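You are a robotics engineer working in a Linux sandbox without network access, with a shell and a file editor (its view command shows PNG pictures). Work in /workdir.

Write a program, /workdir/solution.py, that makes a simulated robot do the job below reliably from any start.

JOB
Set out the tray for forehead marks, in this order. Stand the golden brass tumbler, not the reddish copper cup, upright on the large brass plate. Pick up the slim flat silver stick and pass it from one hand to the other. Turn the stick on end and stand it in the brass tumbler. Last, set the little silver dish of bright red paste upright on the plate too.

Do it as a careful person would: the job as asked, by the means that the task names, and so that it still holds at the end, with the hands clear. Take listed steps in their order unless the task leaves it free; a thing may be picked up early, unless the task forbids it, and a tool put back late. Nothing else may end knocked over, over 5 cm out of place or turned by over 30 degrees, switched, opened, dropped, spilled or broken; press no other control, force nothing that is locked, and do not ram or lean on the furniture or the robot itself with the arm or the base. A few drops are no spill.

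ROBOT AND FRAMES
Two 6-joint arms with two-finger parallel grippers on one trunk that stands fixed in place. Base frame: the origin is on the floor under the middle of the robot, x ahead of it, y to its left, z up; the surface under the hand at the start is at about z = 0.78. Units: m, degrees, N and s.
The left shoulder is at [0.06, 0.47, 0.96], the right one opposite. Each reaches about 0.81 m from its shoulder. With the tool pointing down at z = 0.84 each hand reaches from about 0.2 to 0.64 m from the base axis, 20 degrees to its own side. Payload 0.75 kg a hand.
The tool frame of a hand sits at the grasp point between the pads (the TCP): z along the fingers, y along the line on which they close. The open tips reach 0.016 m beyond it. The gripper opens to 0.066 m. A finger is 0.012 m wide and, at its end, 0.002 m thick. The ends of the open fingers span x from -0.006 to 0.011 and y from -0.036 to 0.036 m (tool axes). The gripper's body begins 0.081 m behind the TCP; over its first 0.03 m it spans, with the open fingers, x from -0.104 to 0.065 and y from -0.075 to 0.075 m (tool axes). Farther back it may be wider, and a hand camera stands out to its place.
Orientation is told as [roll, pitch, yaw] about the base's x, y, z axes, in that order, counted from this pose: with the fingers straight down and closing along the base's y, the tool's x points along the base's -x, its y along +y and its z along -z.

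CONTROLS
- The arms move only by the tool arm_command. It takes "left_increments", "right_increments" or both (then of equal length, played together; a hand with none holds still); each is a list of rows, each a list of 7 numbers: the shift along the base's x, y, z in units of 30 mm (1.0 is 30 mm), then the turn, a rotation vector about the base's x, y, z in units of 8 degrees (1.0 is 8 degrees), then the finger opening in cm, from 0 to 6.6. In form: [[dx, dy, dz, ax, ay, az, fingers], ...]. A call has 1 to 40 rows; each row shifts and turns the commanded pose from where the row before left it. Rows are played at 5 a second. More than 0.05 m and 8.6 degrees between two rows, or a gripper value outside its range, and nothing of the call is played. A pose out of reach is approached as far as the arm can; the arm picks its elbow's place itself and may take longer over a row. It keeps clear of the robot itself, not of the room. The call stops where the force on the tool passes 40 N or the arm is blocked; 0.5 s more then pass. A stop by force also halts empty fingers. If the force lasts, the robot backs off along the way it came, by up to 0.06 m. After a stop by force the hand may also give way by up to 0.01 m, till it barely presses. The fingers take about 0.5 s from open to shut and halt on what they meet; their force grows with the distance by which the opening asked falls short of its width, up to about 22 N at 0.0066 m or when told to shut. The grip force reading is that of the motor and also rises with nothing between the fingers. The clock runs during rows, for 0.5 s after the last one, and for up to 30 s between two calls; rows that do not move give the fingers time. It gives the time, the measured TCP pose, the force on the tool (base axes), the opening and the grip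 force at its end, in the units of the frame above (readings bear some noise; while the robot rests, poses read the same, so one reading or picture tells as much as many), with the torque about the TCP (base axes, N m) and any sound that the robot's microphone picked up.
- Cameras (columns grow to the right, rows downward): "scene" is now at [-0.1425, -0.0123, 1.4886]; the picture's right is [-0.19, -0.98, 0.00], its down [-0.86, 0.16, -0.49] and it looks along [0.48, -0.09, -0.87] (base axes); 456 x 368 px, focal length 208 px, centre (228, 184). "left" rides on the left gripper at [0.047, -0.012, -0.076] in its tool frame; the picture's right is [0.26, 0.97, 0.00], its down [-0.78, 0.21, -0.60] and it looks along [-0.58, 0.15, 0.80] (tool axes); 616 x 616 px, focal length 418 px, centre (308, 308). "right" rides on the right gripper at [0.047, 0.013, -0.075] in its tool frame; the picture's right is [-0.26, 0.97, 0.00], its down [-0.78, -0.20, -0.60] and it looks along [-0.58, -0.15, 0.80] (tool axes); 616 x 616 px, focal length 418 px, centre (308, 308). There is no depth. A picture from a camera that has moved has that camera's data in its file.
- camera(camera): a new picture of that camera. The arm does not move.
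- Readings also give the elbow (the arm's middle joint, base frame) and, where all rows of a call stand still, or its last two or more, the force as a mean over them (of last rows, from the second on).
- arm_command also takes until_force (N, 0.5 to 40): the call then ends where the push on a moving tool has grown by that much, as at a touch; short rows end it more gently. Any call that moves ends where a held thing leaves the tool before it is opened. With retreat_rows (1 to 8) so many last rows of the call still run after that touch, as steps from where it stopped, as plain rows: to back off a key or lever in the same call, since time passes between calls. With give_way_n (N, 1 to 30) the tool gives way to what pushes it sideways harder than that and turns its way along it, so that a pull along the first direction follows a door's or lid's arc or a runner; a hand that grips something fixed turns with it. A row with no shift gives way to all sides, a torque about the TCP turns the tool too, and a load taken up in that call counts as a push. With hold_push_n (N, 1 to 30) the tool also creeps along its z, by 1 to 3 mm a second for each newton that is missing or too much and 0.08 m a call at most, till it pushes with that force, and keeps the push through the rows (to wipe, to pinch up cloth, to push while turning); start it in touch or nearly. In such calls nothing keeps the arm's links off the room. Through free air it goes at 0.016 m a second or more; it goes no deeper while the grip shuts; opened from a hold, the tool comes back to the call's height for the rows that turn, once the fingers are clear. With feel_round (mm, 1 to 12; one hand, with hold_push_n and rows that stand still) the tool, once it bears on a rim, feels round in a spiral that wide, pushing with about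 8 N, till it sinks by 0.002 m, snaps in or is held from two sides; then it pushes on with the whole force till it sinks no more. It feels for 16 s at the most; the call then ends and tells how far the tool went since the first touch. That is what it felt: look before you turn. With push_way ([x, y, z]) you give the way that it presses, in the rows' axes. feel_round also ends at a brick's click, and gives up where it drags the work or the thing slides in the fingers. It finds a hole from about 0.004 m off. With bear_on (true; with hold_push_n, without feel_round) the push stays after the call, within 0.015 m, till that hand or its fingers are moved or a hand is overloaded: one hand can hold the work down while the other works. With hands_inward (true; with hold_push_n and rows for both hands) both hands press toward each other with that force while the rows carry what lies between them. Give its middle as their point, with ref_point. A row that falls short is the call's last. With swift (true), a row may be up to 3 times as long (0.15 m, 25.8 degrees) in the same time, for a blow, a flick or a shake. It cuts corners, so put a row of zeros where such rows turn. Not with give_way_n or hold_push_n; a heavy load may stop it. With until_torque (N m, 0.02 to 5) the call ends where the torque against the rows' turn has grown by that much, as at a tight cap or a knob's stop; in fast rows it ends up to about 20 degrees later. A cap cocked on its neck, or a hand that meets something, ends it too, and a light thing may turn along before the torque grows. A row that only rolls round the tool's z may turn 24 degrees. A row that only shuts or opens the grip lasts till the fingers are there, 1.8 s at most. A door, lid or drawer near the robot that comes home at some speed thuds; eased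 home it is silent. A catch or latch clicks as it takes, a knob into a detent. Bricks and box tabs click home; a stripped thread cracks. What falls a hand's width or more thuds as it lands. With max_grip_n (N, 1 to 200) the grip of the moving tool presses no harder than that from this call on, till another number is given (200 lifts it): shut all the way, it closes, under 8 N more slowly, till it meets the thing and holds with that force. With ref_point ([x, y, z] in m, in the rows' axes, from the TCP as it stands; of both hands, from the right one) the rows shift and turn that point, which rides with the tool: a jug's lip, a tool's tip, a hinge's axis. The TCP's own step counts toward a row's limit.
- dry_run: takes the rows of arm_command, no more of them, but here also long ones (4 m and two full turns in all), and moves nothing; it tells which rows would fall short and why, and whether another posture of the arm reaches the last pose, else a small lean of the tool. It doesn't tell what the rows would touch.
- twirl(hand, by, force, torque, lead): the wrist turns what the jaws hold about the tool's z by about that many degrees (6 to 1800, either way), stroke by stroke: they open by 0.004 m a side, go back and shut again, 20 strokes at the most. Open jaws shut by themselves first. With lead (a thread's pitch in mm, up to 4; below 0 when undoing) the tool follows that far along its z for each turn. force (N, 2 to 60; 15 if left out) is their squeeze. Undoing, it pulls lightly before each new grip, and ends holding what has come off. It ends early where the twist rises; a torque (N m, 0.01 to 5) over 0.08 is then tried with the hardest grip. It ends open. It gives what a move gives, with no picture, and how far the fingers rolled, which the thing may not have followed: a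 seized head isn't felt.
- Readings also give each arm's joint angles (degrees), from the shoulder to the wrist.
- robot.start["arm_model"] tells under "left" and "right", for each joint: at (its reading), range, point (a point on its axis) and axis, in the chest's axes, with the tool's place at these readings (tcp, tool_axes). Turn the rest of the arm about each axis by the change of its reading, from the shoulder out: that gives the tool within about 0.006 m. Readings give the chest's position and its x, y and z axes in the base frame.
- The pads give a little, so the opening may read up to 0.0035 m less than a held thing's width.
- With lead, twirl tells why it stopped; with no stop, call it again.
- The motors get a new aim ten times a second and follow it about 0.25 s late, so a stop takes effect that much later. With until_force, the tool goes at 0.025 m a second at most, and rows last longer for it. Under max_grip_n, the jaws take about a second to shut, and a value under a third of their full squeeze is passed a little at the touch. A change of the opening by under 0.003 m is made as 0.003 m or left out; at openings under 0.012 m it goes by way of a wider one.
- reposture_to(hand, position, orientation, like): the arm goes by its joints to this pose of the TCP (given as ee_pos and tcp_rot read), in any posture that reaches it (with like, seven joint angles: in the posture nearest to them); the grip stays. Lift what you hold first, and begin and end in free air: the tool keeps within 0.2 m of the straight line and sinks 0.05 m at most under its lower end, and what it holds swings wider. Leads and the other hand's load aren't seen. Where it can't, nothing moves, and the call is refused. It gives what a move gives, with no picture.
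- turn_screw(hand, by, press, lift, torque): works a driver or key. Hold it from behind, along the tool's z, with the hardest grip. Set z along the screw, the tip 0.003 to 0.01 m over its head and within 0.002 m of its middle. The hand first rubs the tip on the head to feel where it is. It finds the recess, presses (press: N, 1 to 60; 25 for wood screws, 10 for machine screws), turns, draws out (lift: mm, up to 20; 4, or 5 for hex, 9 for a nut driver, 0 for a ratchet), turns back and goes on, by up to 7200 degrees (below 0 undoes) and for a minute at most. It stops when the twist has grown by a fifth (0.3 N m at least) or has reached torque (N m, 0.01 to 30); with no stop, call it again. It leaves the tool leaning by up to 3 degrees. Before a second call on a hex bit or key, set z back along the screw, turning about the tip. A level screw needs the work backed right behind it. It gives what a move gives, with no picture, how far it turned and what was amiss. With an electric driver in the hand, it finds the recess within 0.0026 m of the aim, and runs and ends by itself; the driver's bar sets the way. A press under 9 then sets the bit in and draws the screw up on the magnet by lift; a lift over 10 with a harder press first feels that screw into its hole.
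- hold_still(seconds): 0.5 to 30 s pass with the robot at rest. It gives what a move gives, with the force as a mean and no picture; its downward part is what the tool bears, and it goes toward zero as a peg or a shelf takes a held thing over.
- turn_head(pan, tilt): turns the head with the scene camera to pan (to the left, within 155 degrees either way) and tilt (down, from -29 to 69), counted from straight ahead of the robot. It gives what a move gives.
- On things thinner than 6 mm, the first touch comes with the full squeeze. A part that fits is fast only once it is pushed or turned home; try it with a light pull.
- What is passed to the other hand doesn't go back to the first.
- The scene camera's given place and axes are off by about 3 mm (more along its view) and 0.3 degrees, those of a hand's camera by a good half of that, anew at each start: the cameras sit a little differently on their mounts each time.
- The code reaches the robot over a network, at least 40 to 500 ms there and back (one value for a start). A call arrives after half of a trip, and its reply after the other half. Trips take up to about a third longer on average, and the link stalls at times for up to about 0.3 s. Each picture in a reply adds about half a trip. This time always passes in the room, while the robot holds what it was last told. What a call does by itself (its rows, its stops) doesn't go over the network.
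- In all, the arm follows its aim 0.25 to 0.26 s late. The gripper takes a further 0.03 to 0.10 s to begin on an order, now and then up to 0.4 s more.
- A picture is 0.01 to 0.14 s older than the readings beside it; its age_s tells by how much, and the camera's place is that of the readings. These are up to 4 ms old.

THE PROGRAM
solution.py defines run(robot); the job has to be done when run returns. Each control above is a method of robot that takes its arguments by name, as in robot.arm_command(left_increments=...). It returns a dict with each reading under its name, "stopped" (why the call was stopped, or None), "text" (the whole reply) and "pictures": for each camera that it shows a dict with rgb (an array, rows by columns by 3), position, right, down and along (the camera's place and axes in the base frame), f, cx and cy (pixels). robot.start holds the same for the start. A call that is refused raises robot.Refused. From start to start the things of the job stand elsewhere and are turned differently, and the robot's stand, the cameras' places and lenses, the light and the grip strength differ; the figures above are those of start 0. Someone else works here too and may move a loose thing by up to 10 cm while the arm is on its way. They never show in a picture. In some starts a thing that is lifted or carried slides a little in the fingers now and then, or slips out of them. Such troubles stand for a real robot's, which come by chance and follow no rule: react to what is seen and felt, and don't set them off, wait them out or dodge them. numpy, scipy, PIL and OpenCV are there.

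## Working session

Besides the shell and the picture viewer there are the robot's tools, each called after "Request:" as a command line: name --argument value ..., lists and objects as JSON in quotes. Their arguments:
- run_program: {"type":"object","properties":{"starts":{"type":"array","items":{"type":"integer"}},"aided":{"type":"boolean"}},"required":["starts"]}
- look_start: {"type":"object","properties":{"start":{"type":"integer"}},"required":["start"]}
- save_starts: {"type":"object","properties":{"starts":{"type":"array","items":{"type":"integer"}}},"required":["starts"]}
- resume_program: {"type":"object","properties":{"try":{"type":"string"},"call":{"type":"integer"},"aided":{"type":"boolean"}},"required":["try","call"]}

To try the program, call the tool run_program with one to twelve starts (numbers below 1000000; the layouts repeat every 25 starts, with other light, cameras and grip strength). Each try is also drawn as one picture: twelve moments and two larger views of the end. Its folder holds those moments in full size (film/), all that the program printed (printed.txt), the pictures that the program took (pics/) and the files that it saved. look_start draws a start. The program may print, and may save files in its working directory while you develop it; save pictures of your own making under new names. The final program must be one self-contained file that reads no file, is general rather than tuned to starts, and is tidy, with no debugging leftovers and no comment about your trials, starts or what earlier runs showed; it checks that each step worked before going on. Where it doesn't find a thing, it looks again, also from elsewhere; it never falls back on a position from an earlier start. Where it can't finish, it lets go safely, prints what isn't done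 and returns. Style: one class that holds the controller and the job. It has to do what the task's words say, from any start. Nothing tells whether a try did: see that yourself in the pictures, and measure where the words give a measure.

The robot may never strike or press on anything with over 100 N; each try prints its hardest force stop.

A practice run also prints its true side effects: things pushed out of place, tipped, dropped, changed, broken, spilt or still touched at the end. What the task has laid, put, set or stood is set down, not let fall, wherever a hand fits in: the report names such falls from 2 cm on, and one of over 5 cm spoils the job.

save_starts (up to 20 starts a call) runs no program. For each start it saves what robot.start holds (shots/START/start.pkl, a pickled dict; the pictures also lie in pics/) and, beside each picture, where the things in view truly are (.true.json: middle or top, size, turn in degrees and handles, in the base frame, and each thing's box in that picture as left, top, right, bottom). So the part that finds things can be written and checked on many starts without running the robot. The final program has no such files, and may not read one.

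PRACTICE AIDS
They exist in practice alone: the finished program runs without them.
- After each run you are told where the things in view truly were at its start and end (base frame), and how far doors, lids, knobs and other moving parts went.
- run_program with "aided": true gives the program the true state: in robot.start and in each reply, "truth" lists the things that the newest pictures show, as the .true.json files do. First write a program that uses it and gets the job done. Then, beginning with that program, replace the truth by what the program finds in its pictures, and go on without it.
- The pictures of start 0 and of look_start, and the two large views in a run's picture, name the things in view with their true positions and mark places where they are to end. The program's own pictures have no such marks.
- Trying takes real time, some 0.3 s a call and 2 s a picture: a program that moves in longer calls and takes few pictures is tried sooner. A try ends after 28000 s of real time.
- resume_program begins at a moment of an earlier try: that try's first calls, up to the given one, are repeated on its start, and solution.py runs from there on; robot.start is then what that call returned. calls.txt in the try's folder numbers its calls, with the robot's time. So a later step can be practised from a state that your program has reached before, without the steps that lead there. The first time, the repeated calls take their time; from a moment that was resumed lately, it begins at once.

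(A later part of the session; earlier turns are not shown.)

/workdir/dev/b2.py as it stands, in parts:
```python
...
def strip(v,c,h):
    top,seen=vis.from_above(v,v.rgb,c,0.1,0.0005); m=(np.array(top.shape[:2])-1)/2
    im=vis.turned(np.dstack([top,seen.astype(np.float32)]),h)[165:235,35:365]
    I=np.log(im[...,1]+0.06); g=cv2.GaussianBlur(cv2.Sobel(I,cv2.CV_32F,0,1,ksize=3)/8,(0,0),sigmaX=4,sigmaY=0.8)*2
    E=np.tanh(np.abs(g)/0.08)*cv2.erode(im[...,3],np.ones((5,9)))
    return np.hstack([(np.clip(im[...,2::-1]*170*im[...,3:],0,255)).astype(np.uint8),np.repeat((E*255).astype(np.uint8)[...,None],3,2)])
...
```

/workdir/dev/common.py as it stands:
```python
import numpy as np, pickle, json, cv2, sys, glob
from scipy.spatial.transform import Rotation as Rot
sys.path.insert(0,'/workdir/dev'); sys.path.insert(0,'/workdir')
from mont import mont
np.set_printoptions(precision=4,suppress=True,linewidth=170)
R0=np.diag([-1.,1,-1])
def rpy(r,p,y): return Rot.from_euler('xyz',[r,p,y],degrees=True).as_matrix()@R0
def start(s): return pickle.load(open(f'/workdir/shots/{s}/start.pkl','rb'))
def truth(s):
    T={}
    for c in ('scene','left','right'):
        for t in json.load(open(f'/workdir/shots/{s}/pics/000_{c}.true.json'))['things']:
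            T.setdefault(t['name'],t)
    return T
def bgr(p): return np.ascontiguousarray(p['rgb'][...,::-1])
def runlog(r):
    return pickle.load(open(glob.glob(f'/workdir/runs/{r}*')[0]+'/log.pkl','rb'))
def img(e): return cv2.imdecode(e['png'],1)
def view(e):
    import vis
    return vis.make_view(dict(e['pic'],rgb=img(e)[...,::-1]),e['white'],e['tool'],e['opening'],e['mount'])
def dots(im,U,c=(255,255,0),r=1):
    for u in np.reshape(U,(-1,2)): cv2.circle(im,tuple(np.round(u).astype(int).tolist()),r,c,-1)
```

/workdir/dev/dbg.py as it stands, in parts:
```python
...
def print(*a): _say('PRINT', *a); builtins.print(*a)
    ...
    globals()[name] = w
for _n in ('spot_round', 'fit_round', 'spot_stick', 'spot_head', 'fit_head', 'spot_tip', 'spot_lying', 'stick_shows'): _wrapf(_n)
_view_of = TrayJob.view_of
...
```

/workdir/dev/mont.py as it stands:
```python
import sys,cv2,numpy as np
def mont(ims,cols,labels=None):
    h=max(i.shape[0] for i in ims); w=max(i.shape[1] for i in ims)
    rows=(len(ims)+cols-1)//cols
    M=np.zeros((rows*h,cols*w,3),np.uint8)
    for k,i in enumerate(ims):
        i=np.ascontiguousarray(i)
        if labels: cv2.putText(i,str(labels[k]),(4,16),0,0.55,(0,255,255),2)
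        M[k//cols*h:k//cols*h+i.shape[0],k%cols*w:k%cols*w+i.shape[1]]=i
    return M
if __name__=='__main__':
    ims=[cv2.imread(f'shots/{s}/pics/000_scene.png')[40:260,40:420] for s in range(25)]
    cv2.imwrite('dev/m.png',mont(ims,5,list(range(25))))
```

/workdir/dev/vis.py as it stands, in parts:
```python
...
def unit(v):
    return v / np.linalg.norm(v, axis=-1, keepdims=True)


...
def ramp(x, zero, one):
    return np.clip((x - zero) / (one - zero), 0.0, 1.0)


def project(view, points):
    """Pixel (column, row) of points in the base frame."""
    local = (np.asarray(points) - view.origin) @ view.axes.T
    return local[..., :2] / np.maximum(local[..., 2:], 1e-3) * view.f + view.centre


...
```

Request:
run_program --starts '[1,2,3,4,5,6]' --aided true

```text
start 1: the program ran to its end; ended at 25 s after 17 calls; force stops 0; side effects: brass tumbler tipped; brass tumbler was let fall 2 cm into its place; picture: runs/006_start1/film.png
truly, at the start (base frame, m): brass tumbler middle [0.305, 0.34, 0.826], turned 152.0 degrees; brass offering plate middle [0.4, 0.05, 0.792], turned -90.0 degrees; silver tilak stick middle [0.391, -0.229, 0.784], turned -172.0 degrees; kumkum paste dish middle [0.497, -0.153, 0.786], turned -72.0 degrees; white tube rack middle [0.568, 0.475, 0.9], turned -88.0 degrees; shallow white basket middle [0.568, 0.475, 0.953], turned -88.0 degrees; steel water jug middle [0.6, 0.17, 0.843], turned -90.0 degrees; soap paste dish middle [0.56, 0.272, 0.787], turned -90.0 degrees; copper cup middle [0.59, 0.05, 0.818], turned -90.0 degrees; sponge middle [0.6, -0.13, 0.796]; alcove light switch rocker middle [0.74, 0.231, 1.263], turned to 7.0 degrees (shut -7.0, open 7.0)
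truly, at the end (base frame, m): brass tumbler middle [0.355, 0.38, 0.807], turned 132.0 degrees; brass offering plate middle [0.4, 0.05, 0.792], turned -90.0 degrees; silver tilak stick middle [0.391, -0.229, 0.784], turned -172.0 degrees; kumkum paste dish middle [0.497, -0.153, 0.786], turned -72.0 degrees; soap paste dish middle [0.56, 0.272, 0.787], turned -90.0 degrees; shallow white basket middle [0.568, 0.475, 0.953], turned -88.0 degrees; white tube rack middle [0.568, 0.475, 0.9], turned -88.0 degrees; steel water jug middle [0.6, 0.17, 0.843], turned -90.0 degrees; top right drawer unit drawer middle [0.493, 0.098, 0.659], slid to 0.0 (shut 0.0, open 0.47); steel water pot middle [0.686, 0.418, 0.813], turned -90.0 degrees; copper cup middle [0.59, 0.05, 0.818], turned -90.0 degrees; sponge middle [0.6, -0.13, 0.796]
truly, parts that move: alcove light switch rocker turns from -7 (shut) to 7 (open) degrees: 7 at the start, 7 to 7 on the way, 7 at the end; top right drawer unit drawer slides from 0 (shut) to 470 (open) mm: 0 at the start, 0 to 0 on the way, 0 at the end
ace_tumbler
    self.move("left", self.tips("left") + 0.043 * UP, speed=0.08)
    ~~~~~~~~~^^^^^^^^^^^^^^^^^^^^^^^^^^^^^^^^^^^^^^^^^^^^^^^^^^^^
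  File "solution.py", line 358, in move
    self.play(hand, [*steps, np.zeros(6)])
    ~~~~~~~~~^^^^^^^^^^^^^^^^^^^^^^^^^^^^^
  File "solution.py", line 577, in w
    try: _play(self, hand, steps, *a, **k)
         ~~~~~^^^^^^^^^^^^^^^^^^^^^^^^^^^^
  File "solution.py", line 340, in play
    raise Setback(self.readings["stopped"])
<run_path>.Setback: stopped in row 1 (left hand): the held thing left the tool; the commanded pose is now the measured one

start 2: the program ran to its end; ended at 162 s after 80 calls; force stops 0; side effects: none; picture: runs/006_start2/film.png
truly, at the start (base frame, m): brass tumbler middle [0.382, 0.294, 0.826], turned 36.0 degrees; brass offering plate middle [0.424, 0.014, 0.792], turned -2.0 degrees; silver tilak stick middle [0.361, -0.149, 0.784], turned -13.0 degrees; kumkum paste dish middle [0.477, -0.196, 0.786], turned 175.0 degrees; white tube rack middle [0.617, 0.425, 0.9], turned -88.0 degrees; copper cup middle [0.64, 0.0, 0.818], turned -90.0 degrees; sponge middle [0.65, -0.18, 0.796]; shallow white basket middle [0.617, 0.425, 0.953], turned -88.0 degrees; soap paste dish middle [0.61, 0.222, 0.787], turned -90.0 degrees; steel water jug middle [0.65, 0.12, 0.843], turned -90.0 degrees
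truly, at the end (base frame, m): brass tumbler middle [0.397, 0.041, 0.831], turned 35.0 degrees; brass offering plate middle [0.424, 0.014, 0.792], turned -2.0 degrees; silver tilak stick middle [0.361, -0.149, 0.784], turned -13.0 degrees; kumkum paste dish middle [0.477, -0.196, 0.786], turned 175.0 degrees; white tube rack middle [0.617, 0.425, 0.9], turned -88.0 degrees; shallow white basket middle [0.617, 0.425, 0.953], turned -88.0 degrees
truly, parts that move: top right drawer unit drawer slides from 0 (shut) to 470 (open) mm: 0 at the start, 0 to 0 on the way, 0 at the end; second right drawer unit drawer slides from 0 (shut) to 470 (open) mm: 0 at the start, 0 to 0 on the way, 0 at the end
the stick is not where it was
the stick is not where it was
the stick is not where it was
Traceback (most recent call last):
  File "solution.py", line 592, in run
    try: _run(_Robot(robot))
         ~~~~^^^^^^^^^^^^^^^
  File "solution.py", line 536, in run
    TrayJob(robot).run()
    ~~~~~~~~~~~~~~~~~~^^
  File "solution.py", line 531, in run
    self.pass_stick(head)
                    ^^^^
UnboundLocalError: cannot access local variable 'head' where it is not associated with a value

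start 3: the program ran to its end; ended at 31 s after 20 calls; force stops 0; side effects: brass tumbler was let fall 4 cm into its place; picture: runs/006_start3/film.png
truly, at the start (base frame, m): brass tumbler middle [0.378, 0.205, 0.826], turned 84.0 degrees; brass offering plate middle [0.304, 0.03, 0.792], turned 6.0 degrees; silver tilak stick middle [0.229, -0.199, 0.784], turned 90.0 degrees; kumkum paste dish middle [0.398, -0.164, 0.786], turned 157.0 degrees; steel water jug middle [0.55, 0.17, 0.843], turned -90.0 degrees; copper cup middle [0.54, 0.05, 0.818], turned -90.0 degrees; soap paste dish middle [0.51, 0.272, 0.787], turned -90.0 degrees; white tube rack middle [0.518, 0.475, 0.9], turned -88.0 degrees; shallow white basket middle [0.518, 0.475, 0.953], turned -88.0 degrees; sponge middle [0.55, -0.13, 0.796]
truly, at the end (base frame, m): brass tumbler middle [0.295, 0.04, 0.831], turned 105.0 degrees; brass offering plate middle [0.304, 0.03, 0.792], turned 6.0 degrees; silver tilak stick middle [0.229, -0.199, 0.784], turned 90.0 degrees; kumkum paste dish middle [0.398, -0.164, 0.786], turned 157.0 degrees; copper cup middle [0.54, 0.05, 0.818], turned -90.0 degrees; steel water jug middle [0.55, 0.17, 0.843], turned -90.0 degrees; soap paste dish middle [0.51, 0.272, 0.787], turned -90.0 degrees; sponge middle [0.55, -0.13, 0.796]; shallow white basket middle [0.518, 0.475, 0.953], turned -88.0 degrees
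truly, parts that move: casket lid turns from 0 (shut) to 105 (open) degrees: -0 at the start, -0 to -0 on the way, -0 at the end
n place_tumbler
    self.move("left", goal + 0.035 * UP, gap=-0.02, speed=0.12)
    ~~~~~~~~~^^^^^^^^^^^^^^^^^^^^^^^^^^^^^^^^^^^^^^^^^^^^^^^^^^
  File "solution.py", line 358, in move
    self.play(hand, [*steps, np.zeros(6)])
    ~~~~~~~~~^^^^^^^^^^^^^^^^^^^^^^^^^^^^^
  File "solution.py", line 577, in w
    try: _play(self, hand, steps, *a, **k)
         ~~~~~^^^^^^^^^^^^^^^^^^^^^^^^^^^^
  File "solution.py", line 340, in play
    raise Setback(self.readings["stopped"])
<run_path>.Setback: stopped in row 9 (left hand): the held thing left the tool; the commanded pose is now the measured one

start 4: the program ran to its end; ended at 126 s after 86 calls; force stops 0; side effects: tilak stick is still touched; picture: runs/006_start4/film.png
truly, at the start (base frame, m): brass tumbler middle [0.387, 0.193, 0.826], turned 105.0 degrees; brass offering plate middle [0.4, 0.0, 0.792], turned -90.0 degrees; silver tilak stick middle [0.317, -0.25, 0.784], turned -8.0 degrees; kumkum paste dish middle [0.467, -0.192, 0.786], turned 27.0 degrees; steel water jug middle [0.6, 0.12, 0.843], turned -90.0 degrees; soap paste dish middle [0.56, 0.222, 0.787], turned -90.0 degrees; copper cup middle [0.59, 0.0, 0.818], turned -90.0 degrees; white tube rack middle [0.567, 0.425, 0.9], turned -88.0 degrees; sponge middle [0.6, -0.18, 0.796]; shallow white basket middle [0.567, 0.425, 0.953], turned -88.0 degrees
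truly, at the end (base frame, m): brass tumbler middle [0.377, 0.033, 0.831], turned 105.0 degrees; brass offering plate middle [0.4, 0.0, 0.792], turned -90.0 degrees; silver tilak stick middle [0.371, 0.039, 0.956], turned -77.0 degrees; kumkum paste dish middle [0.467, -0.192, 0.786], turned 27.0 degrees; copper cup middle [0.59, 0.0, 0.818], turned -90.0 degrees; steel water jug middle [0.6, 0.12, 0.843], turned -90.0 degrees; soap paste dish middle [0.56, 0.222, 0.787], turned -90.0 degrees; top right drawer unit drawer middle [0.493, 0.048, 0.659], slid to 0.0 (shut 0.0, open 0.47); sponge middle [0.6, -0.18, 0.796]; white tube rack middle [0.567, 0.425, 0.9], turned -88.0 degrees; shallow white basket middle [0.567, 0.425, 0.953], turned -88.0 degrees
truly, parts that move: top right drawer unit drawer slides from 0 (shut) to 470 (open) mm: 0 at the start, 0 to 0 on the way, 0 at the end; second right drawer unit drawer slides from 0 (shut) to 470 (open) mm: 0 at the start, 0 to 0 on the way, 0 at the end; casket lid turns from 0 (shut) to 105 (open) degrees: -0 at the start, -0 to -0 on the way, -0 at the end

start 5: the program ran to its end; ended at 122 s after 61 calls; force stops 0; side effects: none; picture: runs/006_start5/film.png
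truly, at the start (base frame, m): brass tumbler middle [0.412, 0.273, 0.826], turned 53.0 degrees; brass offering plate middle [0.343, 0.058, 0.792], turned 85.0 degrees; silver tilak stick middle [0.313, -0.12, 0.784], turned -22.0 degrees; kumkum paste dish middle [0.472, -0.228, 0.786], turned -95.0 degrees; white tube rack middle [0.568, 0.425, 0.9], turned -88.0 degrees; soap paste dish middle [0.56, 0.222, 0.787], turned -90.0 degrees; steel water jug middle [0.6, 0.12, 0.843], turned -90.0 degrees; shallow white basket middle [0.568, 0.425, 0.953], turned -88.0 degrees; copper cup middle [0.59, 0.0, 0.818], turned -90.0 degrees; sponge middle [0.6, -0.18, 0.796]
truly, at the end (base frame, m): brass tumbler middle [0.325, 0.089, 0.831], turned 53.0 degrees; brass offering plate middle [0.343, 0.058, 0.792], turned 85.0 degrees; silver tilak stick middle [0.313, -0.12, 0.784], turned -22.0 degrees; kumkum paste dish middle [0.472, -0.228, 0.786], turned -95.0 degrees; white tube rack middle [0.568, 0.425, 0.9], turned -88.0 degrees; shallow white basket middle [0.568, 0.425, 0.953], turned -88.0 degrees; soap paste dish middle [0.56, 0.222, 0.787], turned -90.0 degrees; steel water jug middle [0.6, 0.12, 0.843], turned -90.0 degrees; sponge middle [0.6, -0.18, 0.796]
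truly, parts that move: top right drawer unit drawer slides from 0 (shut) to 470 (open) mm: 0 at the start, 0 to 0 on the way, 0 at the end; casket lid turns from 0 (shut) to 105 (open) degrees: -0 at the start, -0 to -0 on the way, -0 at the end; second right drawer unit drawer slides from 0 (shut) to 470 (open) mm: 0 at the start, 0 to 0 on the way, 0 at the end
the stick is not where it was
the stick is not where it was
the stick is not where it was
Traceback (most recent call last):
  File "solution.py", line 592, in run
    try: _run(_Robot(robot))
         ~~~~^^^^^^^^^^^^^^^
  File "solution.py", line 536, in run
    TrayJob(robot).run()
    ~~~~~~~~~~~~~~~~~~^^
  File "solution.py", line 531, in run
    self.pass_stick(head)
                    ^^^^
UnboundLocalError: cannot access local variable 'head' where it is not associated with a value

start 6: the program ran to its end; ended at 172 s after 115 calls; force stops 0; side effects: tilak stick is still touched; picture: runs/006_start6/film.png
truly, at the start (base frame, m): brass tumbler middle [0.304, 0.341, 0.826], turned -90.0 degrees; brass offering plate middle [0.35, 0.05, 0.792], turned -90.0 degrees; silver tilak stick middle [0.256, -0.134, 0.784], turned -90.0 degrees; kumkum paste dish middle [0.391, -0.18, 0.786], turned 84.0 degrees; white tube rack middle [0.518, 0.475, 0.9], turned -88.0 degrees; shallow white basket middle [0.518, 0.475, 0.953], turned -88.0 degrees; copper cup middle [0.54, 0.05, 0.818], turned -90.0 degrees; steel water jug middle [0.55, 0.17, 0.843], turned -90.0 degrees; sponge middle [0.55, -0.13, 0.796]; soap paste dish middle [0.51, 0.272, 0.787], turned -90.0 degrees; alcove light switch rocker middle [0.69, 0.231, 1.263], turned to 7.0 degrees (shut -7.0, open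 7.0)
truly, at the end (base frame, m): brass tumbler middle [0.327, 0.078, 0.831], turned -90.0 degrees; brass offering plate middle [0.35, 0.05, 0.792], turned -90.0 degrees; silver tilak stick middle [0.313, 0.093, 0.953], turned 105.0 degrees; kumkum paste dish middle [0.391, -0.18, 0.786], turned 84.0 degrees; copper cup middle [0.54, 0.05, 0.818], turned -90.0 degrees; steel water jug middle [0.55, 0.17, 0.843], turned -90.0 degrees; soap paste dish middle [0.51, 0.272, 0.787], turned -90.0 degrees; sponge middle [0.55, -0.13, 0.796]; white tube rack middle [0.518, 0.475, 0.9], turned -88.0 degrees; shallow white basket middle [0.518, 0.475, 0.953], turned -88.0 degrees
truly, parts that move: alcove light switch rocker turns from -7 (shut) to 7 (open) degrees: 7 at the start, 7 to 7 on the way, 7 at the end; casket lid turns from 0 (shut) to 105 (open) degrees: -0 at the start, -0 to -0 on the way, -0 at the end
the stick is not where it was
the stick is not where it was
```

```bash
cd /workdir && cut -c1-210 runs/006_start1/dbg.txt | tail -n 26 | head -n 16; echo; cut -c1-210 runs/006_start3/dbg.txt | grep -v "^ *File\|^    s\|^    ~\|^    t\|^    r" | tail -n 16; cd dev; python3 - <<'E'
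from common import *
for r in ('006_start1','006_start3'):
    print([(i,e['who'][:10]) for i,e in enumerate(runlog(r))])
E
```

```text
      fit_round tumbler {centre=[0.3022 0.3463 0.873 ] lean=[ 0.0569 -0.0043] support=0.917 shown=1.000}
#10 16 l move<close_in 5 [  3.8  -7.9 -39.2] -> [296.8 355.2 912.5] w66.1 g 0.0 F [0.2, 0.9, 5.1] 
  PIC 6 left close_in<place_tumbler
      spot_round tumbler ([0.3001 0.3484 0.873 ], 1.489)
      fit_round tumbler {centre=[0.3012 0.3441 0.8738] lean=[ 0.0686 -0.0014] support=0.958 shown=1.000}
#12 18 l move<close_in 3 [  1.7  -7.8 -15.9] -> [298.6 348.  896.7] w66.1 g 0.0 F [1.0, 1.4, 7.8] 
  PIC 7 left close_in<place_tumbler
      spot_round tumbler ([0.2951 0.3502 0.8738], 1.483)
      fit_round tumbler {centre=[0.3015 0.343  0.8734] lean=[0.0643 0.0053] support=0.969 shown=1.000}
#14 20 l move<place_tumbler 6 [  5.5  -8.1 -26.1] -> [304.2 339.6 870.8] w66.1 g 0.1 F [0.0, 0.2, 6.9] 
#15 22 l grip<place_tumbler 4 [0. 0. 0.] -> [304.1 339.6 870.6] w58.1 g 31.8 F [-1.2, 2.2, 5.4] 
#16 24 l move<place_tumbler 6 [-0.  0. 43.] -> [299.7 341.3 903.6] w47.1 g 0.0 F [1.2, 1.1, -9.7] 
#17 25 l move<place_tumbler 3 [ 4.4 -1.7 10. ] -> [300.4 341.2 904.8] w46.0 g 0.0 F [-0.9, 0.6, 0.6] stopped in row 1 (left hand): the held thing left the tool; the commanded pose is now the measured one
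PRINT ace_tumbler
    self.move("left", self.tips("left") + 0.043 * UP, speed=0.08)
    ~~~~~~~~~^^^^^^^^^^^^^^^^^^^^^^^^^^^^^^^^^^^^^^^^^^^^^^^^^^^^

      fit_round tumbler {centre=[0.3766 0.208  0.874 ] lean=[0.0216 0.0184] support=1.000 shown=1.000}
#12 19 l move<close_in 3 [  1.2  -5.8 -18.2] -> [376.5 210.1 899. ] w66.1 g 0.0 F [3.4, -1.1, 6.4] 
#13 20 l move<close_in 2 [-1.9  1.7 -2.2] -> [375.3 211.4 895.9] w66.1 g 0.0 F [-1.9, 3.2, 2.7] 
  PIC 7 left close_in<place_tumbler
      spot_round tumbler ([0.3725 0.2121 0.874 ], 1.442)
      fit_round tumbler {centre=[0.3768 0.2079 0.8736] lean=[0.0229 0.0191] support=0.969 shown=1.000}
#15 22 l move<place_tumbler 5 [  3.5  -7.1 -25.2] -> [377.3 204.8 871.4] w66.1 g 0.0 F [-1.2, 2.6, 5.3] 
#16 24 l grip<place_tumbler 4 [0. 0. 0.] -> [377.6 204.5 871.4] w56.0 g 25.9 F [-0.9, 1.2, 7.1] 
#17 26 l move<place_tumbler 6 [-0.   0.1 43. ] -> [373.  205.6 895.2] w56.0 g 25.5 F [-0.8, -1.1, -11.5] 
#18 28 l move<place_tumbler 3 [ 4.6 -1.  19.2] -> [377.5 205.1 915.6] w55.7 g 25.5 F [-0.9, -0.8, -10.9] 
  PIC 8 left place_tumbler<run
#20 31 l move<place_tumbler 12 [ -85.  -137.2  -10.3] -> [307.   83.7 919.2] w46.1 g 0.1 F [-2.2, 0.9, -0.3] stopped in row 9 (left hand): the held thing left the tool; the commanded pose is now the measured on
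PRINT n place_tumbler
         ~~~~~^^^^^^^^^^^^^^^^^^^^^^^^^^^^
<run_path>.Setback: stopped in row 9 (left hand): the held thing left the tool; the commanded pose is now the measured one

[(0, '__init__<r'), (1, '__init__<r'), (2, 'find<place'), (3, 'survey_pla'), (4, 'find<place'), (5, 'close_in<p'), (6, 'close_in<p'), (7, 'close_in<p')]
[(0, '__init__<r'), (1, '__init__<r'), (2, 'find<place'), (3, 'survey_pla'), (4, 'find<place'), (5, 'close_in<p'), (6, 'close_in<p'), (7, 'close_in<p'), (8, 'place_tumb')]
```

```bash
cd /workdir && ls runs/006_start1 runs/006_start1/film runs/006_start1/pics; cat runs/006_start1/calls.txt | tail -n 4 | cut -c1-300; grep -h "grip<place_tumbler\|move<place_tumbler" runs/006_start[2456]/dbg.txt | cut -c1-130
```

```text
runs/006_start1:
calls.txt
dbg.txt
film
film.png
log.pkl
pics
printed.txt
solution.py

runs/006_start1/film:
00_0s.png
01_5s.png
02_5s.png
03_11s.png
04_11s.png
05_11s.png
06_11s.png
07_16s.png
08_16s.png
09_22s.png
10_22s.png
11_25s.png

runs/006_start1/pics:
000_left.json
000_left.png
000_right.json
000_right.png
000_scene.json
000_scene.png
003_scene.json
003_scene.png
005_left.json
005_left.png
008_scene.json
008_scene.png
010_left.json
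010_left.png
012_left.json
012_left.png
015_left.json
015_left.png
14 19.9 s arm_command
15 21.6 s arm_command
16 23.6 s arm_command
17 24.7 s arm_command
#20 26 l move<place_tumbler 5 [  5.2  -6.9 -24.3] -> [384.7 292.3 877.1] w66.1 g 0.0 F [-0.6, 2.0, 5.4] 
#21 27 l move<place_tumbler 3 [-3.5  1.4 -6.7] -> [382.7 292.2 871. ] w66.1 g 0.1 F [1.1, -1.4, 5.9] 
#22 29 l grip<place_tumbler 4 [0. 0. 0.] -> [382.5 292.3 870.8] w58.0 g 33.0 F [-1.0, 1.6, 6.3] 
#23 31 l move<place_tumbler 6 [ 0.1 -0.1 43. ] -> [376.8 294.8 898. ] w58.0 g 33.2 F [1.0, 1.6, -11.1] 
#24 32 l move<place_tumbler 3 [ 5.8 -2.6 15.8] -> [383.5 292.2 912.8] w58.0 g 32.9 F [1.0, 0.6, -10.5] 
#26 37 l move<place_tumbler 17 [  15.6 -249.2  -11.1] -> [400.4  43.8 909.5] w58.0 g 32.3 F [-11.5, 15.7, -2.8] 
#27 38 l move<place_tumbler 2 [-1.3 -0.8 -7.8] -> [398.   41.6 902.1] w58.0 g 32.7 F [-12.6, 15.4, -3.2] 
#30 40 l move<place_tumbler 6 [  1.1   1.4 -27.4] -> [400.8  40.2 881.2] w58.0 g 32.9 F [0.5, -2.3, 5.0] 
#31 42 l move<place_tumbler 3 [-1.7  2.8 -6.5] -> [400.5  43.4 874. ] w58.0 g 33.2 F [2.0, -3.1, 6.8] 
#35 47 l grip<place_tumbler 4 [0. 0. 0.] -> [399.3  43.9 871.6] w66.1 g 0.1 F [-8.2, 8.4, 0.5] 
#36 49 l move<place_tumbler 9 [-15.5  18.5  71.2] -> [384.5  62.3 924.1] w66.1 g 0.0 F [7.4, -10.5, -4.3] 
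#15 22 l move<place_tumbler 6 [  3.1  -5.9 -26.7] -> [387.  184.5 875. ] w65.9 g 0.1 F [1.5, -1.3, 5.6] 
#16 23 l grip<place_tumbler 4 [0. 0. 0.] -> [386.8 184.6 874.6] w57.9 g 24.6 F [-2.3, 3.9, 4.2] 
#17 25 l move<place_tumbler 6 [ 0. -0. 43.] -> [381.6 188.4 898.9] w57.9 g 25.2 F [0.1, 0.7, -9.9] 
#18 27 l move<place_tumbler 3 [ 5.2 -3.8 18.7] -> [386.5 184.4 917.2] w57.9 g 24.5 F [2.0, -0.4, -8.9] 
#20 30 l move<place_tumbler 12 [ -13.4 -163.4   -8.3] -> [377.8  19.6 921.5] w57.9 g 25.0 F [-10.7, 16.6, -3.7] 
#21 31 l move<place_tumbler 2 [ -4.7   1.4 -12.6] -> [374.3  18.4 912.4] w57.9 g 25.2 F [-5.1, 5.0, 0.6] 
#24 34 l move<place_tumbler 6 [ -1.2   2.6 -30.5] -> [372.4  21.2 883.6] w57.9 g 25.4 F [2.2, -4.1, 5.3] 
#30 42 l grip<place_tumbler 4 [0. 0. 0.] -> [373.1  22.6 878.6] w65.9 g 0.1 F [-4.2, 6.9, 1.8] 
#31 44 l move<place_tumbler 9 [-14.8  18.2  71.3] -> [359.2  40.2 931.3] w65.9 g 0.0 F [7.4, -9.4, -3.3] 
#16 19 l move<place_tumbler 6 [  4.9  -5.9 -25.8] -> [412.4 271.  873.4] w66.0 g 0.1 F [2.6, -0.1, 5.0] 
#17 20 l grip<place_tumbler 4 [0. 0. 0.] -> [412.8 270.6 873.3] w55.4 g 31.1 F [-2.8, 2.2, 4.9] 
#18 22 l move<place_tumbler 6 [ 0.1 -0.1 43. ] -> [408.2 271.8 899.8] w55.4 g 31.0 F [0.7, 0.4, -10.3] 
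#19 24 l move<place_tumbler 3 [ 4.7 -1.3 16.5] -> [412.5 270.9 916.9] w55.4 g 30.8 F [0.5, 0.0, -10.2] 
#21 27 l move<place_tumbler 14 [ -90.8 -186.7   -8.2] -> [325.   85.1 921.8] w55.4 g 30.7 F [-7.0, 11.9, -3.5] 
#22 28 l move<place_tumbler 2 [ -3.3  -0.9 -13.1] -> [322.4  83.1 911.6] w55.4 g 31.0 F [-1.2, -0.5, 4.7] 
#25 30 l move<place_tumbler 6 [ -0.7   1.1 -29.9] -> [322.8  82.8 880.2] w55.4 g 30.8 F [0.1, -0.8, 4.6] 
#30 36 l grip<place_tumbler 4 [0. 0. 0.] -> [322.6  82.7 878.4] w66.0 g 0.1 F [-3.2, 3.7, -1.7] 
#31 38 l move<place_tumbler 9 [-15.2  21.7  71.4] -> [306.4 106.9 934.8] w66.0 g 0.0 F [0.9, -1.3, -8.1] 
#14 17 l move<place_tumbler 6 [  4.7  -7.9 -26.5] -> [303.  343.  868.7] w66.1 g 0.1 F [-0.4, 1.9, 7.6] 
#15 19 l grip<place_tumbler 4 [0. 0. 0.] -> [302.8 342.8 868.4] w55.1 g 30.5 F [-0.6, 2.3, 4.4] 
#16 20 l move<place_tumbler 6 [-0.1 -0.  43. ] -> [298.1 342.8 900.8] w55.1 g 30.5 F [1.1, -1.6, -12.0] 
#17 22 l move<place_tumbler 3 [ 4.6 -0.  10.6] -> [303.  343.  910.6] w55.1 g 30.1 F [1.1, -2.7, -11.2] 
#19 26 l move<place_tumbler 18 [  23.9 -263.1   -5.4] -> [331.8  82.9 909.9] w55.1 g 30.5 F [-8.5, 13.3, -1.4] 
#20 27 l move<place_tumbler 2 [-4.9 -3.  -4.7] -> [326.3  80.4 905.9] w55.1 g 30.3 F [-8.3, 10.8, -1.0] 
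#23 29 l move<place_tumbler 6 [  0.6  -0.5 -27.7] -> [327.6  77.2 882.1] w55.1 g 30.2 F [1.7, -1.9, 4.9] 
#24 30 l move<place_tumbler 2 [-0.7  2.7 -3.9] -> [326.7  78.5 879.8] w55.1 g 30.3 F [0.1, -0.8, 3.7] 
#30 36 l grip<place_tumbler 4 [0. 0. 0.] -> [325.7  79.1 873.5] w66.1 g 0.0 F [-4.0, 4.1, 2.4] 
#31 38 l move<place_tumbler 9 [-12.8  21.2  72.8] -> [314.1 101.  928.5] w66.1 g 0.2 F [4.8, -8.5, -6.4] 
```

View /workdir/runs/006_start1/film.png

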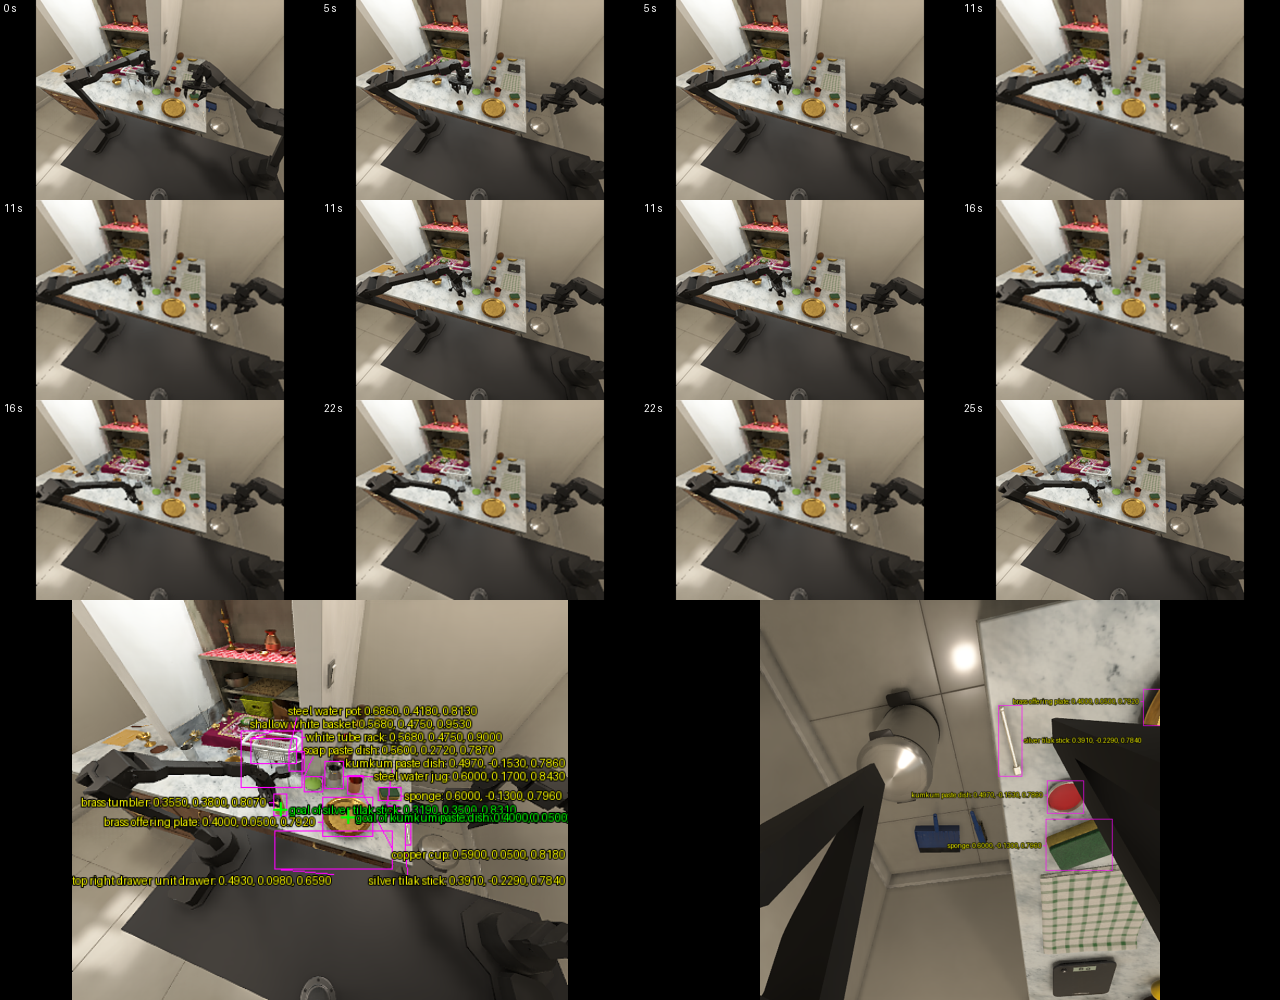

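```bash
cd /workdir
for s in 2 4 5 6; do echo start $s; grep -A1 "PIC.*pick_stick" runs/006_start$s/dbg.txt | grep -v "^--" | paste - - | grep spot | sed 's/right pick_stick<run//; s/spot_stick//; s/  */ /g' | cut -c1-100; done
```

```text
start 2
 PIC 13 	 {score=0.395 head=[ 0.3173 -0.1507 0.784 ] heading=168}
 PIC 14 	 {score=0.240 head=[ 0.4082 -0.17 0.784 ] heading=-12}
 PIC 15 	 {score=0.273 head=[ 0.4086 -0.1665 0.784 ] heading=-14}
 PIC 16 	 {score=0.194 head=[ 0.4047 -0.1655 0.7845] heading=-14}
 PIC 17 	 {score=0.178 head=[ 0.3506 -0.3791 0.784 ] heading=260}
 PIC 18 	 {score=0.303 head=[ 0.2704 -0.0247 0.784 ] heading=92}
 PIC 19 	 {score=0.250 head=[ 0.2803 -0.069 0.784 ] heading=-85}
 PIC 20 	 {score=-0.041 head=[ 0.294 -0.0547 0.784 ] heading=-91}
 PIC 21 	 {score=0.164 head=[ 0.3104 -0.3165 0.784 ] heading=88}
 PIC 22 	 {score=0.298 head=[ 0.2704 -0.0237 0.784 ] heading=92}
 PIC 23 	 {score=0.238 head=[ 0.2925 -0.0693 0.784 ] heading=-79}
 PIC 24 	 {score=-0.017 head=[ 0.3041 -0.0533 0.784 ] heading=-79}
start 4
 PIC 12 	 {score=0.370 head=[ 0.2626 -0.2301 0.784 ] heading=168}
 PIC 13 	 {score=0.302 head=[ 0.2682 -0.2323 0.784 ] heading=168}
 PIC 14 	 {score=0.270 head=[ 0.271 -0.2356 0.784 ] heading=166}
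 PIC 15 	 {score=0.229 head=[ 0.2686 -0.237 0.7846] heading=166}
start 5
 PIC 12 	 {score=0.299 head=[ 0.275 -0.1258 0.784 ] heading=160}
 PIC 13 	 {score=0.188 head=[ 0.282 -0.1241 0.784 ] heading=160}
 PIC 14 	 {score=0.160 head=[ 0.3363 -0.3967 0.784 ] heading=120}
 PIC 15 	 {score=0.238 head=[ 0.2381 -0.333 0.784 ] heading=92}
 PIC 16 	 {score=0.198 head=[ 0.6062 -0.2463 0.784 ] heading=292}
 PIC 17 	 {score=0.116 head=[ 0.5665 -0.3376 0.784 ] heading=370}
 PIC 18 	 {score=0.173 head=[ 0.2991 -0.3251 0.784 ] heading=88}
 PIC 19 	 {score=0.249 head=[ 0.2393 -0.337 0.784 ] heading=92}
 PIC 20 	 {score=0.195 head=[ 0.5735 -0.1679 0.784 ] heading=112}
 PIC 21 	 {score=0.174 head=[ 0.6808 -0.1684 0.784 ] heading=94}
start 6
 PIC 12 	 {score=0.282 head=[ 0.2743 -0.2612 0.784 ] heading=88}
 PIC 13 	 {score=0.198 head=[ 0.2489 -0.1827 0.784 ] heading=-89}
 PIC 14 	 {score=0.281 head=[ 0.2756 -0.2523 0.784 ] heading=88}
 PIC 15 	 {score=0.202 head=[ 0.2494 -0.1817 0.784 ] heading=-89}
 PIC 16 	 {score=0.202 head=[ 0.2532 -0.1786 0.784 ] heading=-95}
 PIC 17 	 {score=0.197 head=[ 0.2609 -0.1912 0.7861] heading=-87}
 PIC 18 	 {score=0.253 head=[ 0.2734 -0.2582 0.784 ] heading=88}
 PIC 19 	 {score=0.209 head=[ 0.2491 -0.1816 0.784 ] heading=-89}
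 PIC 20 	 {score=0.229 head=[ 0.253 -0.1774 0.784 ] heading=-95}
 PIC 21 	 {score=0.230 head=[ 0.258 -0.1794 0.7862] heading=-89}
```

```bash
cd /workdir/dev && cat > b4.py <<'E'
from common import *
from vis import *
from b2 import strip
ims=[];lab=[]
for r,ix in (('006_start2',(13,14,15,16,17)),('006_start4',(12,13,14,15)),('006_start5',(12,13,14)),('006_start6',(12,13,16,17))):
    L=runlog(r); t=[t for t in L[0]['truth'] if 'stick' in t['name']][0]
    for i in ix:
        tt=[t for t in L[i]['truth'] if 'stick' in t['name']]; t=tt[0] if tt else t
        ims.append(strip(view(L[i]),np.r_[t['centre'][:2],.784],t['yaw']+180)); lab.append(r[-1]+':%d'%i)
cv2.imwrite('m.png',mont(ims,2,lab))
E
python3 b4.py && echo done
```

```text
done
```

View /workdir/dev/m.png

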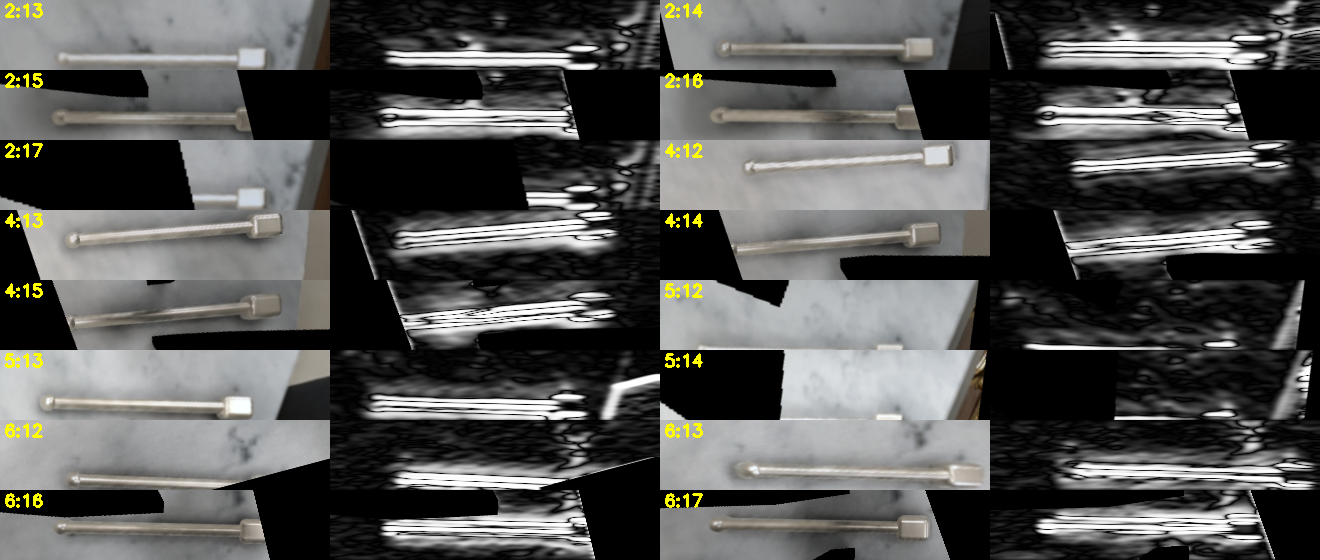

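```bash
cd /workdir/dev && grep "pass_stick\|stand_stick" ../runs/006_start4/dbg.txt | grep "PIC\|grip" | cut -c1-100 | tr '\n' ';'; echo; grep "pass_stick\|stand_stick" ../runs/006_start6/dbg.txt | grep "PIC\|grip" | cut -c1-100 | tr '\n' ';'; grep -h "grip<pick" ../runs/006_start[46]/dbg.txt | cut -c1-100; cat > crop.py <<'E'
# crop.py x0 y0 size out cols run:idx,...
from common import *
x0,y0,n,size,cols=map(int,sys.argv[1:6]); ims=[];lab=[]
for a in sys.argv[6:]:
    r,ix=a.split(':'); L=runlog(r)
    for i in ix.split(','):
        ims.append(cv2.resize(img(L[int(i)])[y0:y0+n,x0:x0+n],(size,size),interpolation=cv2.INTER_AREA if n>size else cv2.INTER_CUBIC)); lab.append(r.split('start')[-1]+':'+i)
cv2.imwrite('/workdir/dev/m.png',mont(ims,cols,lab))
E
python3 crop.py 150 30 320 300 5 006_start4:18,19,20,21,22,23,24,25,26,27 006_start6:24,27,29,32,33 && echo ok
```

```text
  PIC 17 right pass_stick<run;  PIC 18 left pass_stick<run;  PIC 19 left pass_stick<run;  PIC 20 left pass_stick<run;  PIC 21 left pass_stick<run;  PIC 22 left pass_stick<run;  PIC 23 left pass_stick<run;#73 107 l grip<pass_stick 4 [0. 0. 0.] -> [ 294.6 -141.1  923.1] w11.5 g 24.6 F [-12.8, 17.8, 1.9] ;  PIC 24 left pass_stick<run;#75 110 r grip<pass_stick 4 [0. 0. 0.] -> [ 300.3 -184.7  902.8] w29.8 g 0.1 F [6.8, 3.1, -5.1] ;  PIC 25 left stand_stick<run;  PIC 26 left stand_stick<run;  PIC 27 left stand_stick<run;
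  PIC 23 right pass_stick<run;  PIC 24 left pass_stick<run;  PIC 25 left pass_stick<run;  PIC 26 left pass_stick<run;  PIC 27 left pass_stick<run;  PIC 28 left pass_stick<run;  PIC 29 left pass_stick<run;#102 157 l grip<pass_stick 4 [0. 0. 0.] -> [ 295.6 -140.5  925.8] w5.2 g 32.9 F [-5.8, 10.1, 3.0] ;  PIC 30 left pass_stick<run;#104 158 r grip<pass_stick 4 [0. 0. 0.] -> [ 300.3 -183.7  904.3] w30.4 g 0.0 F [7.8, 6.4, -1.9] ;  PIC 31 left stand_stick<run;  PIC 32 left stand_stick<run;  PIC 33 left stand_stick<run;#49 76 r grip<pick_stick 4 [0. 0. 0.] -> [ 314.3 -245.4  796.4] w4.6 g 24.6 F [-1.9, -0.9, 5.9] 
#77 126 r grip<pick_stick 4 [0. 0. 0.] -> [ 255.2 -133.   798. ] w4.6 g 32.6 F [-3.0, -5.3, 6.2] 
ok
```

View /workdir/dev/m.png

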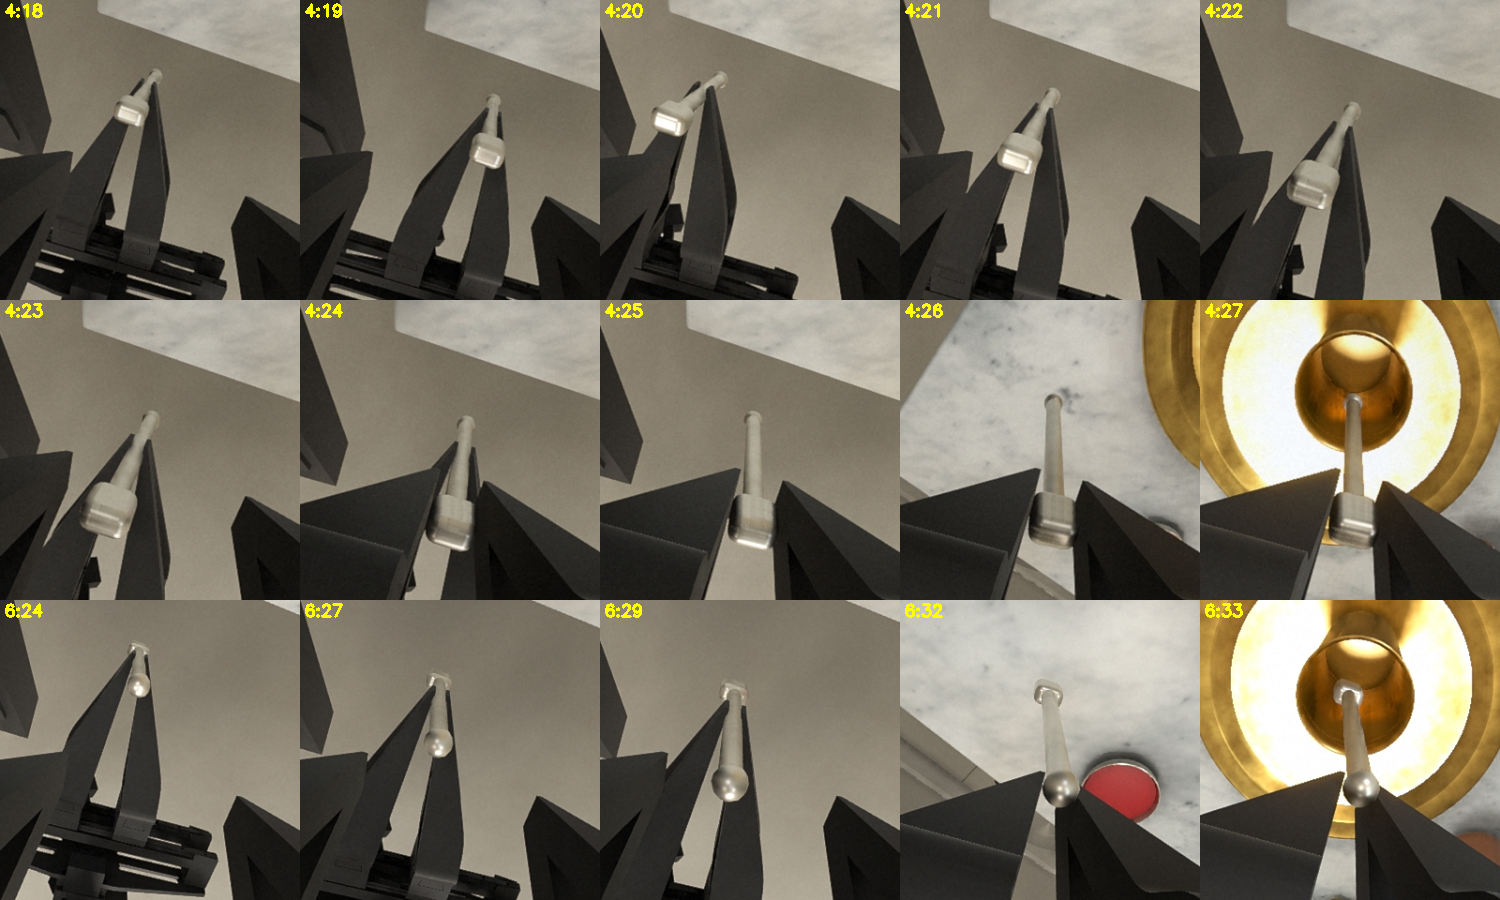

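```bash
cd /workdir/dev && cat >> vis.py <<'E'


def stands_out(view):
    """Map of what is neither the dark gripper nor the plain wall behind it."""
    grey = cv2.GaussianBlur(view.log[..., 1], (0, 0), 1.0)
    small = grey[4::8, 4::8]
    lit = np.where(small > np.percentile(small, 80) - 0.55, small, np.nan)
    windows = np.lib.stride_tricks.sliding_window_view(np.pad(lit, 8, constant_values=np.nan), (17, 17))
    wall = np.ma.median(np.ma.masked_invalid(windows.reshape(*small.shape, -1)), axis=-1).filled(small.max())
    excess = grey - cv2.resize(wall.astype(np.float32), grey.shape[::-1])
    return np.maximum(ramp(excess, 0.03, 0.14), 0.5 * ramp(excess, -0.06, -0.14) * ramp(excess, -0.5, -0.35))


def spot_head(view, near, half):
    """The ray to the free end of the stick in the other hand, sought within `half` of `near`, and its score."""
    scale = view.f / ((near - view.origin) @ view.axes[2])
    radius = int(0.011 * scale)
    distance = np.hypot(*np.meshgrid(*[np.arange(-radius, radius + 1) / scale] * 2))
    inside, around = ramp(distance, 0.006, 0.004), ramp(distance, 0.006, 0.008) * ramp(distance, 0.011, 0.009)
    scores = cv2.filter2D(stands_out(view).astype(np.float32), -1, inside / inside.sum() - around / around.sum())
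    pixels = np.dstack(np.meshgrid(*map(np.arange, scores.shape[::-1])))
    scores[np.linalg.norm(pixels - project(view, near), axis=-1) > half * scale] = -1
    pixel = pixels[np.unravel_index(scores.argmax(), scores.shape)]
    return SimpleNamespace(origin=view.origin, ray=unit(np.r_[(pixel - view.centre) / view.f, 1] @ view.axes),
                           score=scores.max(), pixel=pixel)
E
cat > b5.py <<'E'
from common import *
from vis import *
ims=[];lab=[]
def tri(F):
    A=sum(np.eye(3)-np.outer(f.ray,f.ray) for f in F); b=sum((np.eye(3)-np.outer(f.ray,f.ray))@f.origin for f in F); return np.linalg.solve(A,b)
for r in sys.argv[1:]:
    L=runlog(r); ix=[i for i,e in enumerate(L) if e['who'].startswith('pass') and e['camera']=='left'][:6]
    near=np.array([.3,-.14,.92]); F=[]
    for i in ix:
        v=view(L[i]); f=spot_head(v,near,0.03); F.append(f)
        im=img(L[i]); m=(stands_out(v)*255).astype(np.uint8); im[...,2]=np.maximum(im[...,2],m); dots(im,f.pixel,(0,255,0),3); dots(im,project(v,near),(255,0,0),3)
        ims.append(cv2.resize(im[30:350,150:470],(240,240),interpolation=cv2.INTER_AREA)); lab.append('%.2f'%f.score)
    for sub in ([1,2],[0,1,2],[0,1,2,3,4,5]):
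        P=tri([F[k] for k in sub]); R=L[ix[0]]['tool'][1]
        print(r,sub,np.round((P-near)@R*1e3,1),'miss',[round(float(np.linalg.norm(np.cross(P-f.origin,f.ray))*1e3),1) for f in F])
cv2.imwrite('m.png',mont(ims,6,lab))
E
python3 b5.py 006_start4 006_start6
```

```text
006_start4 [1, 2] [-0.3 -6.8  2.7] miss [1.5, 0.9, 0.9, 1.2, 2.5, 3.4]
006_start4 [0, 1, 2] [-0.3 -6.2  2.7] miss [1.0, 1.1, 1.0, 1.7, 2.9, 3.8]
006_start4 [0, 1, 2, 3, 4, 5] [-1.2 -7.4  6.4] miss [2.3, 1.9, 0.6, 0.7, 1.4, 2.3]
006_start6 [1, 2] [11.  -5.5 -0.4] miss [0.9, 1.3, 1.3, 1.6, 2.0, 2.4]
006_start6 [0, 1, 2] [11.4 -5.4 -0.8] miss [0.6, 1.5, 1.0, 1.8, 2.2, 2.6]
006_start6 [0, 1, 2, 3, 4, 5] [12.  -6.2 -6.3] miss [1.4, 0.9, 2.1, 0.6, 0.9, 1.1]
```

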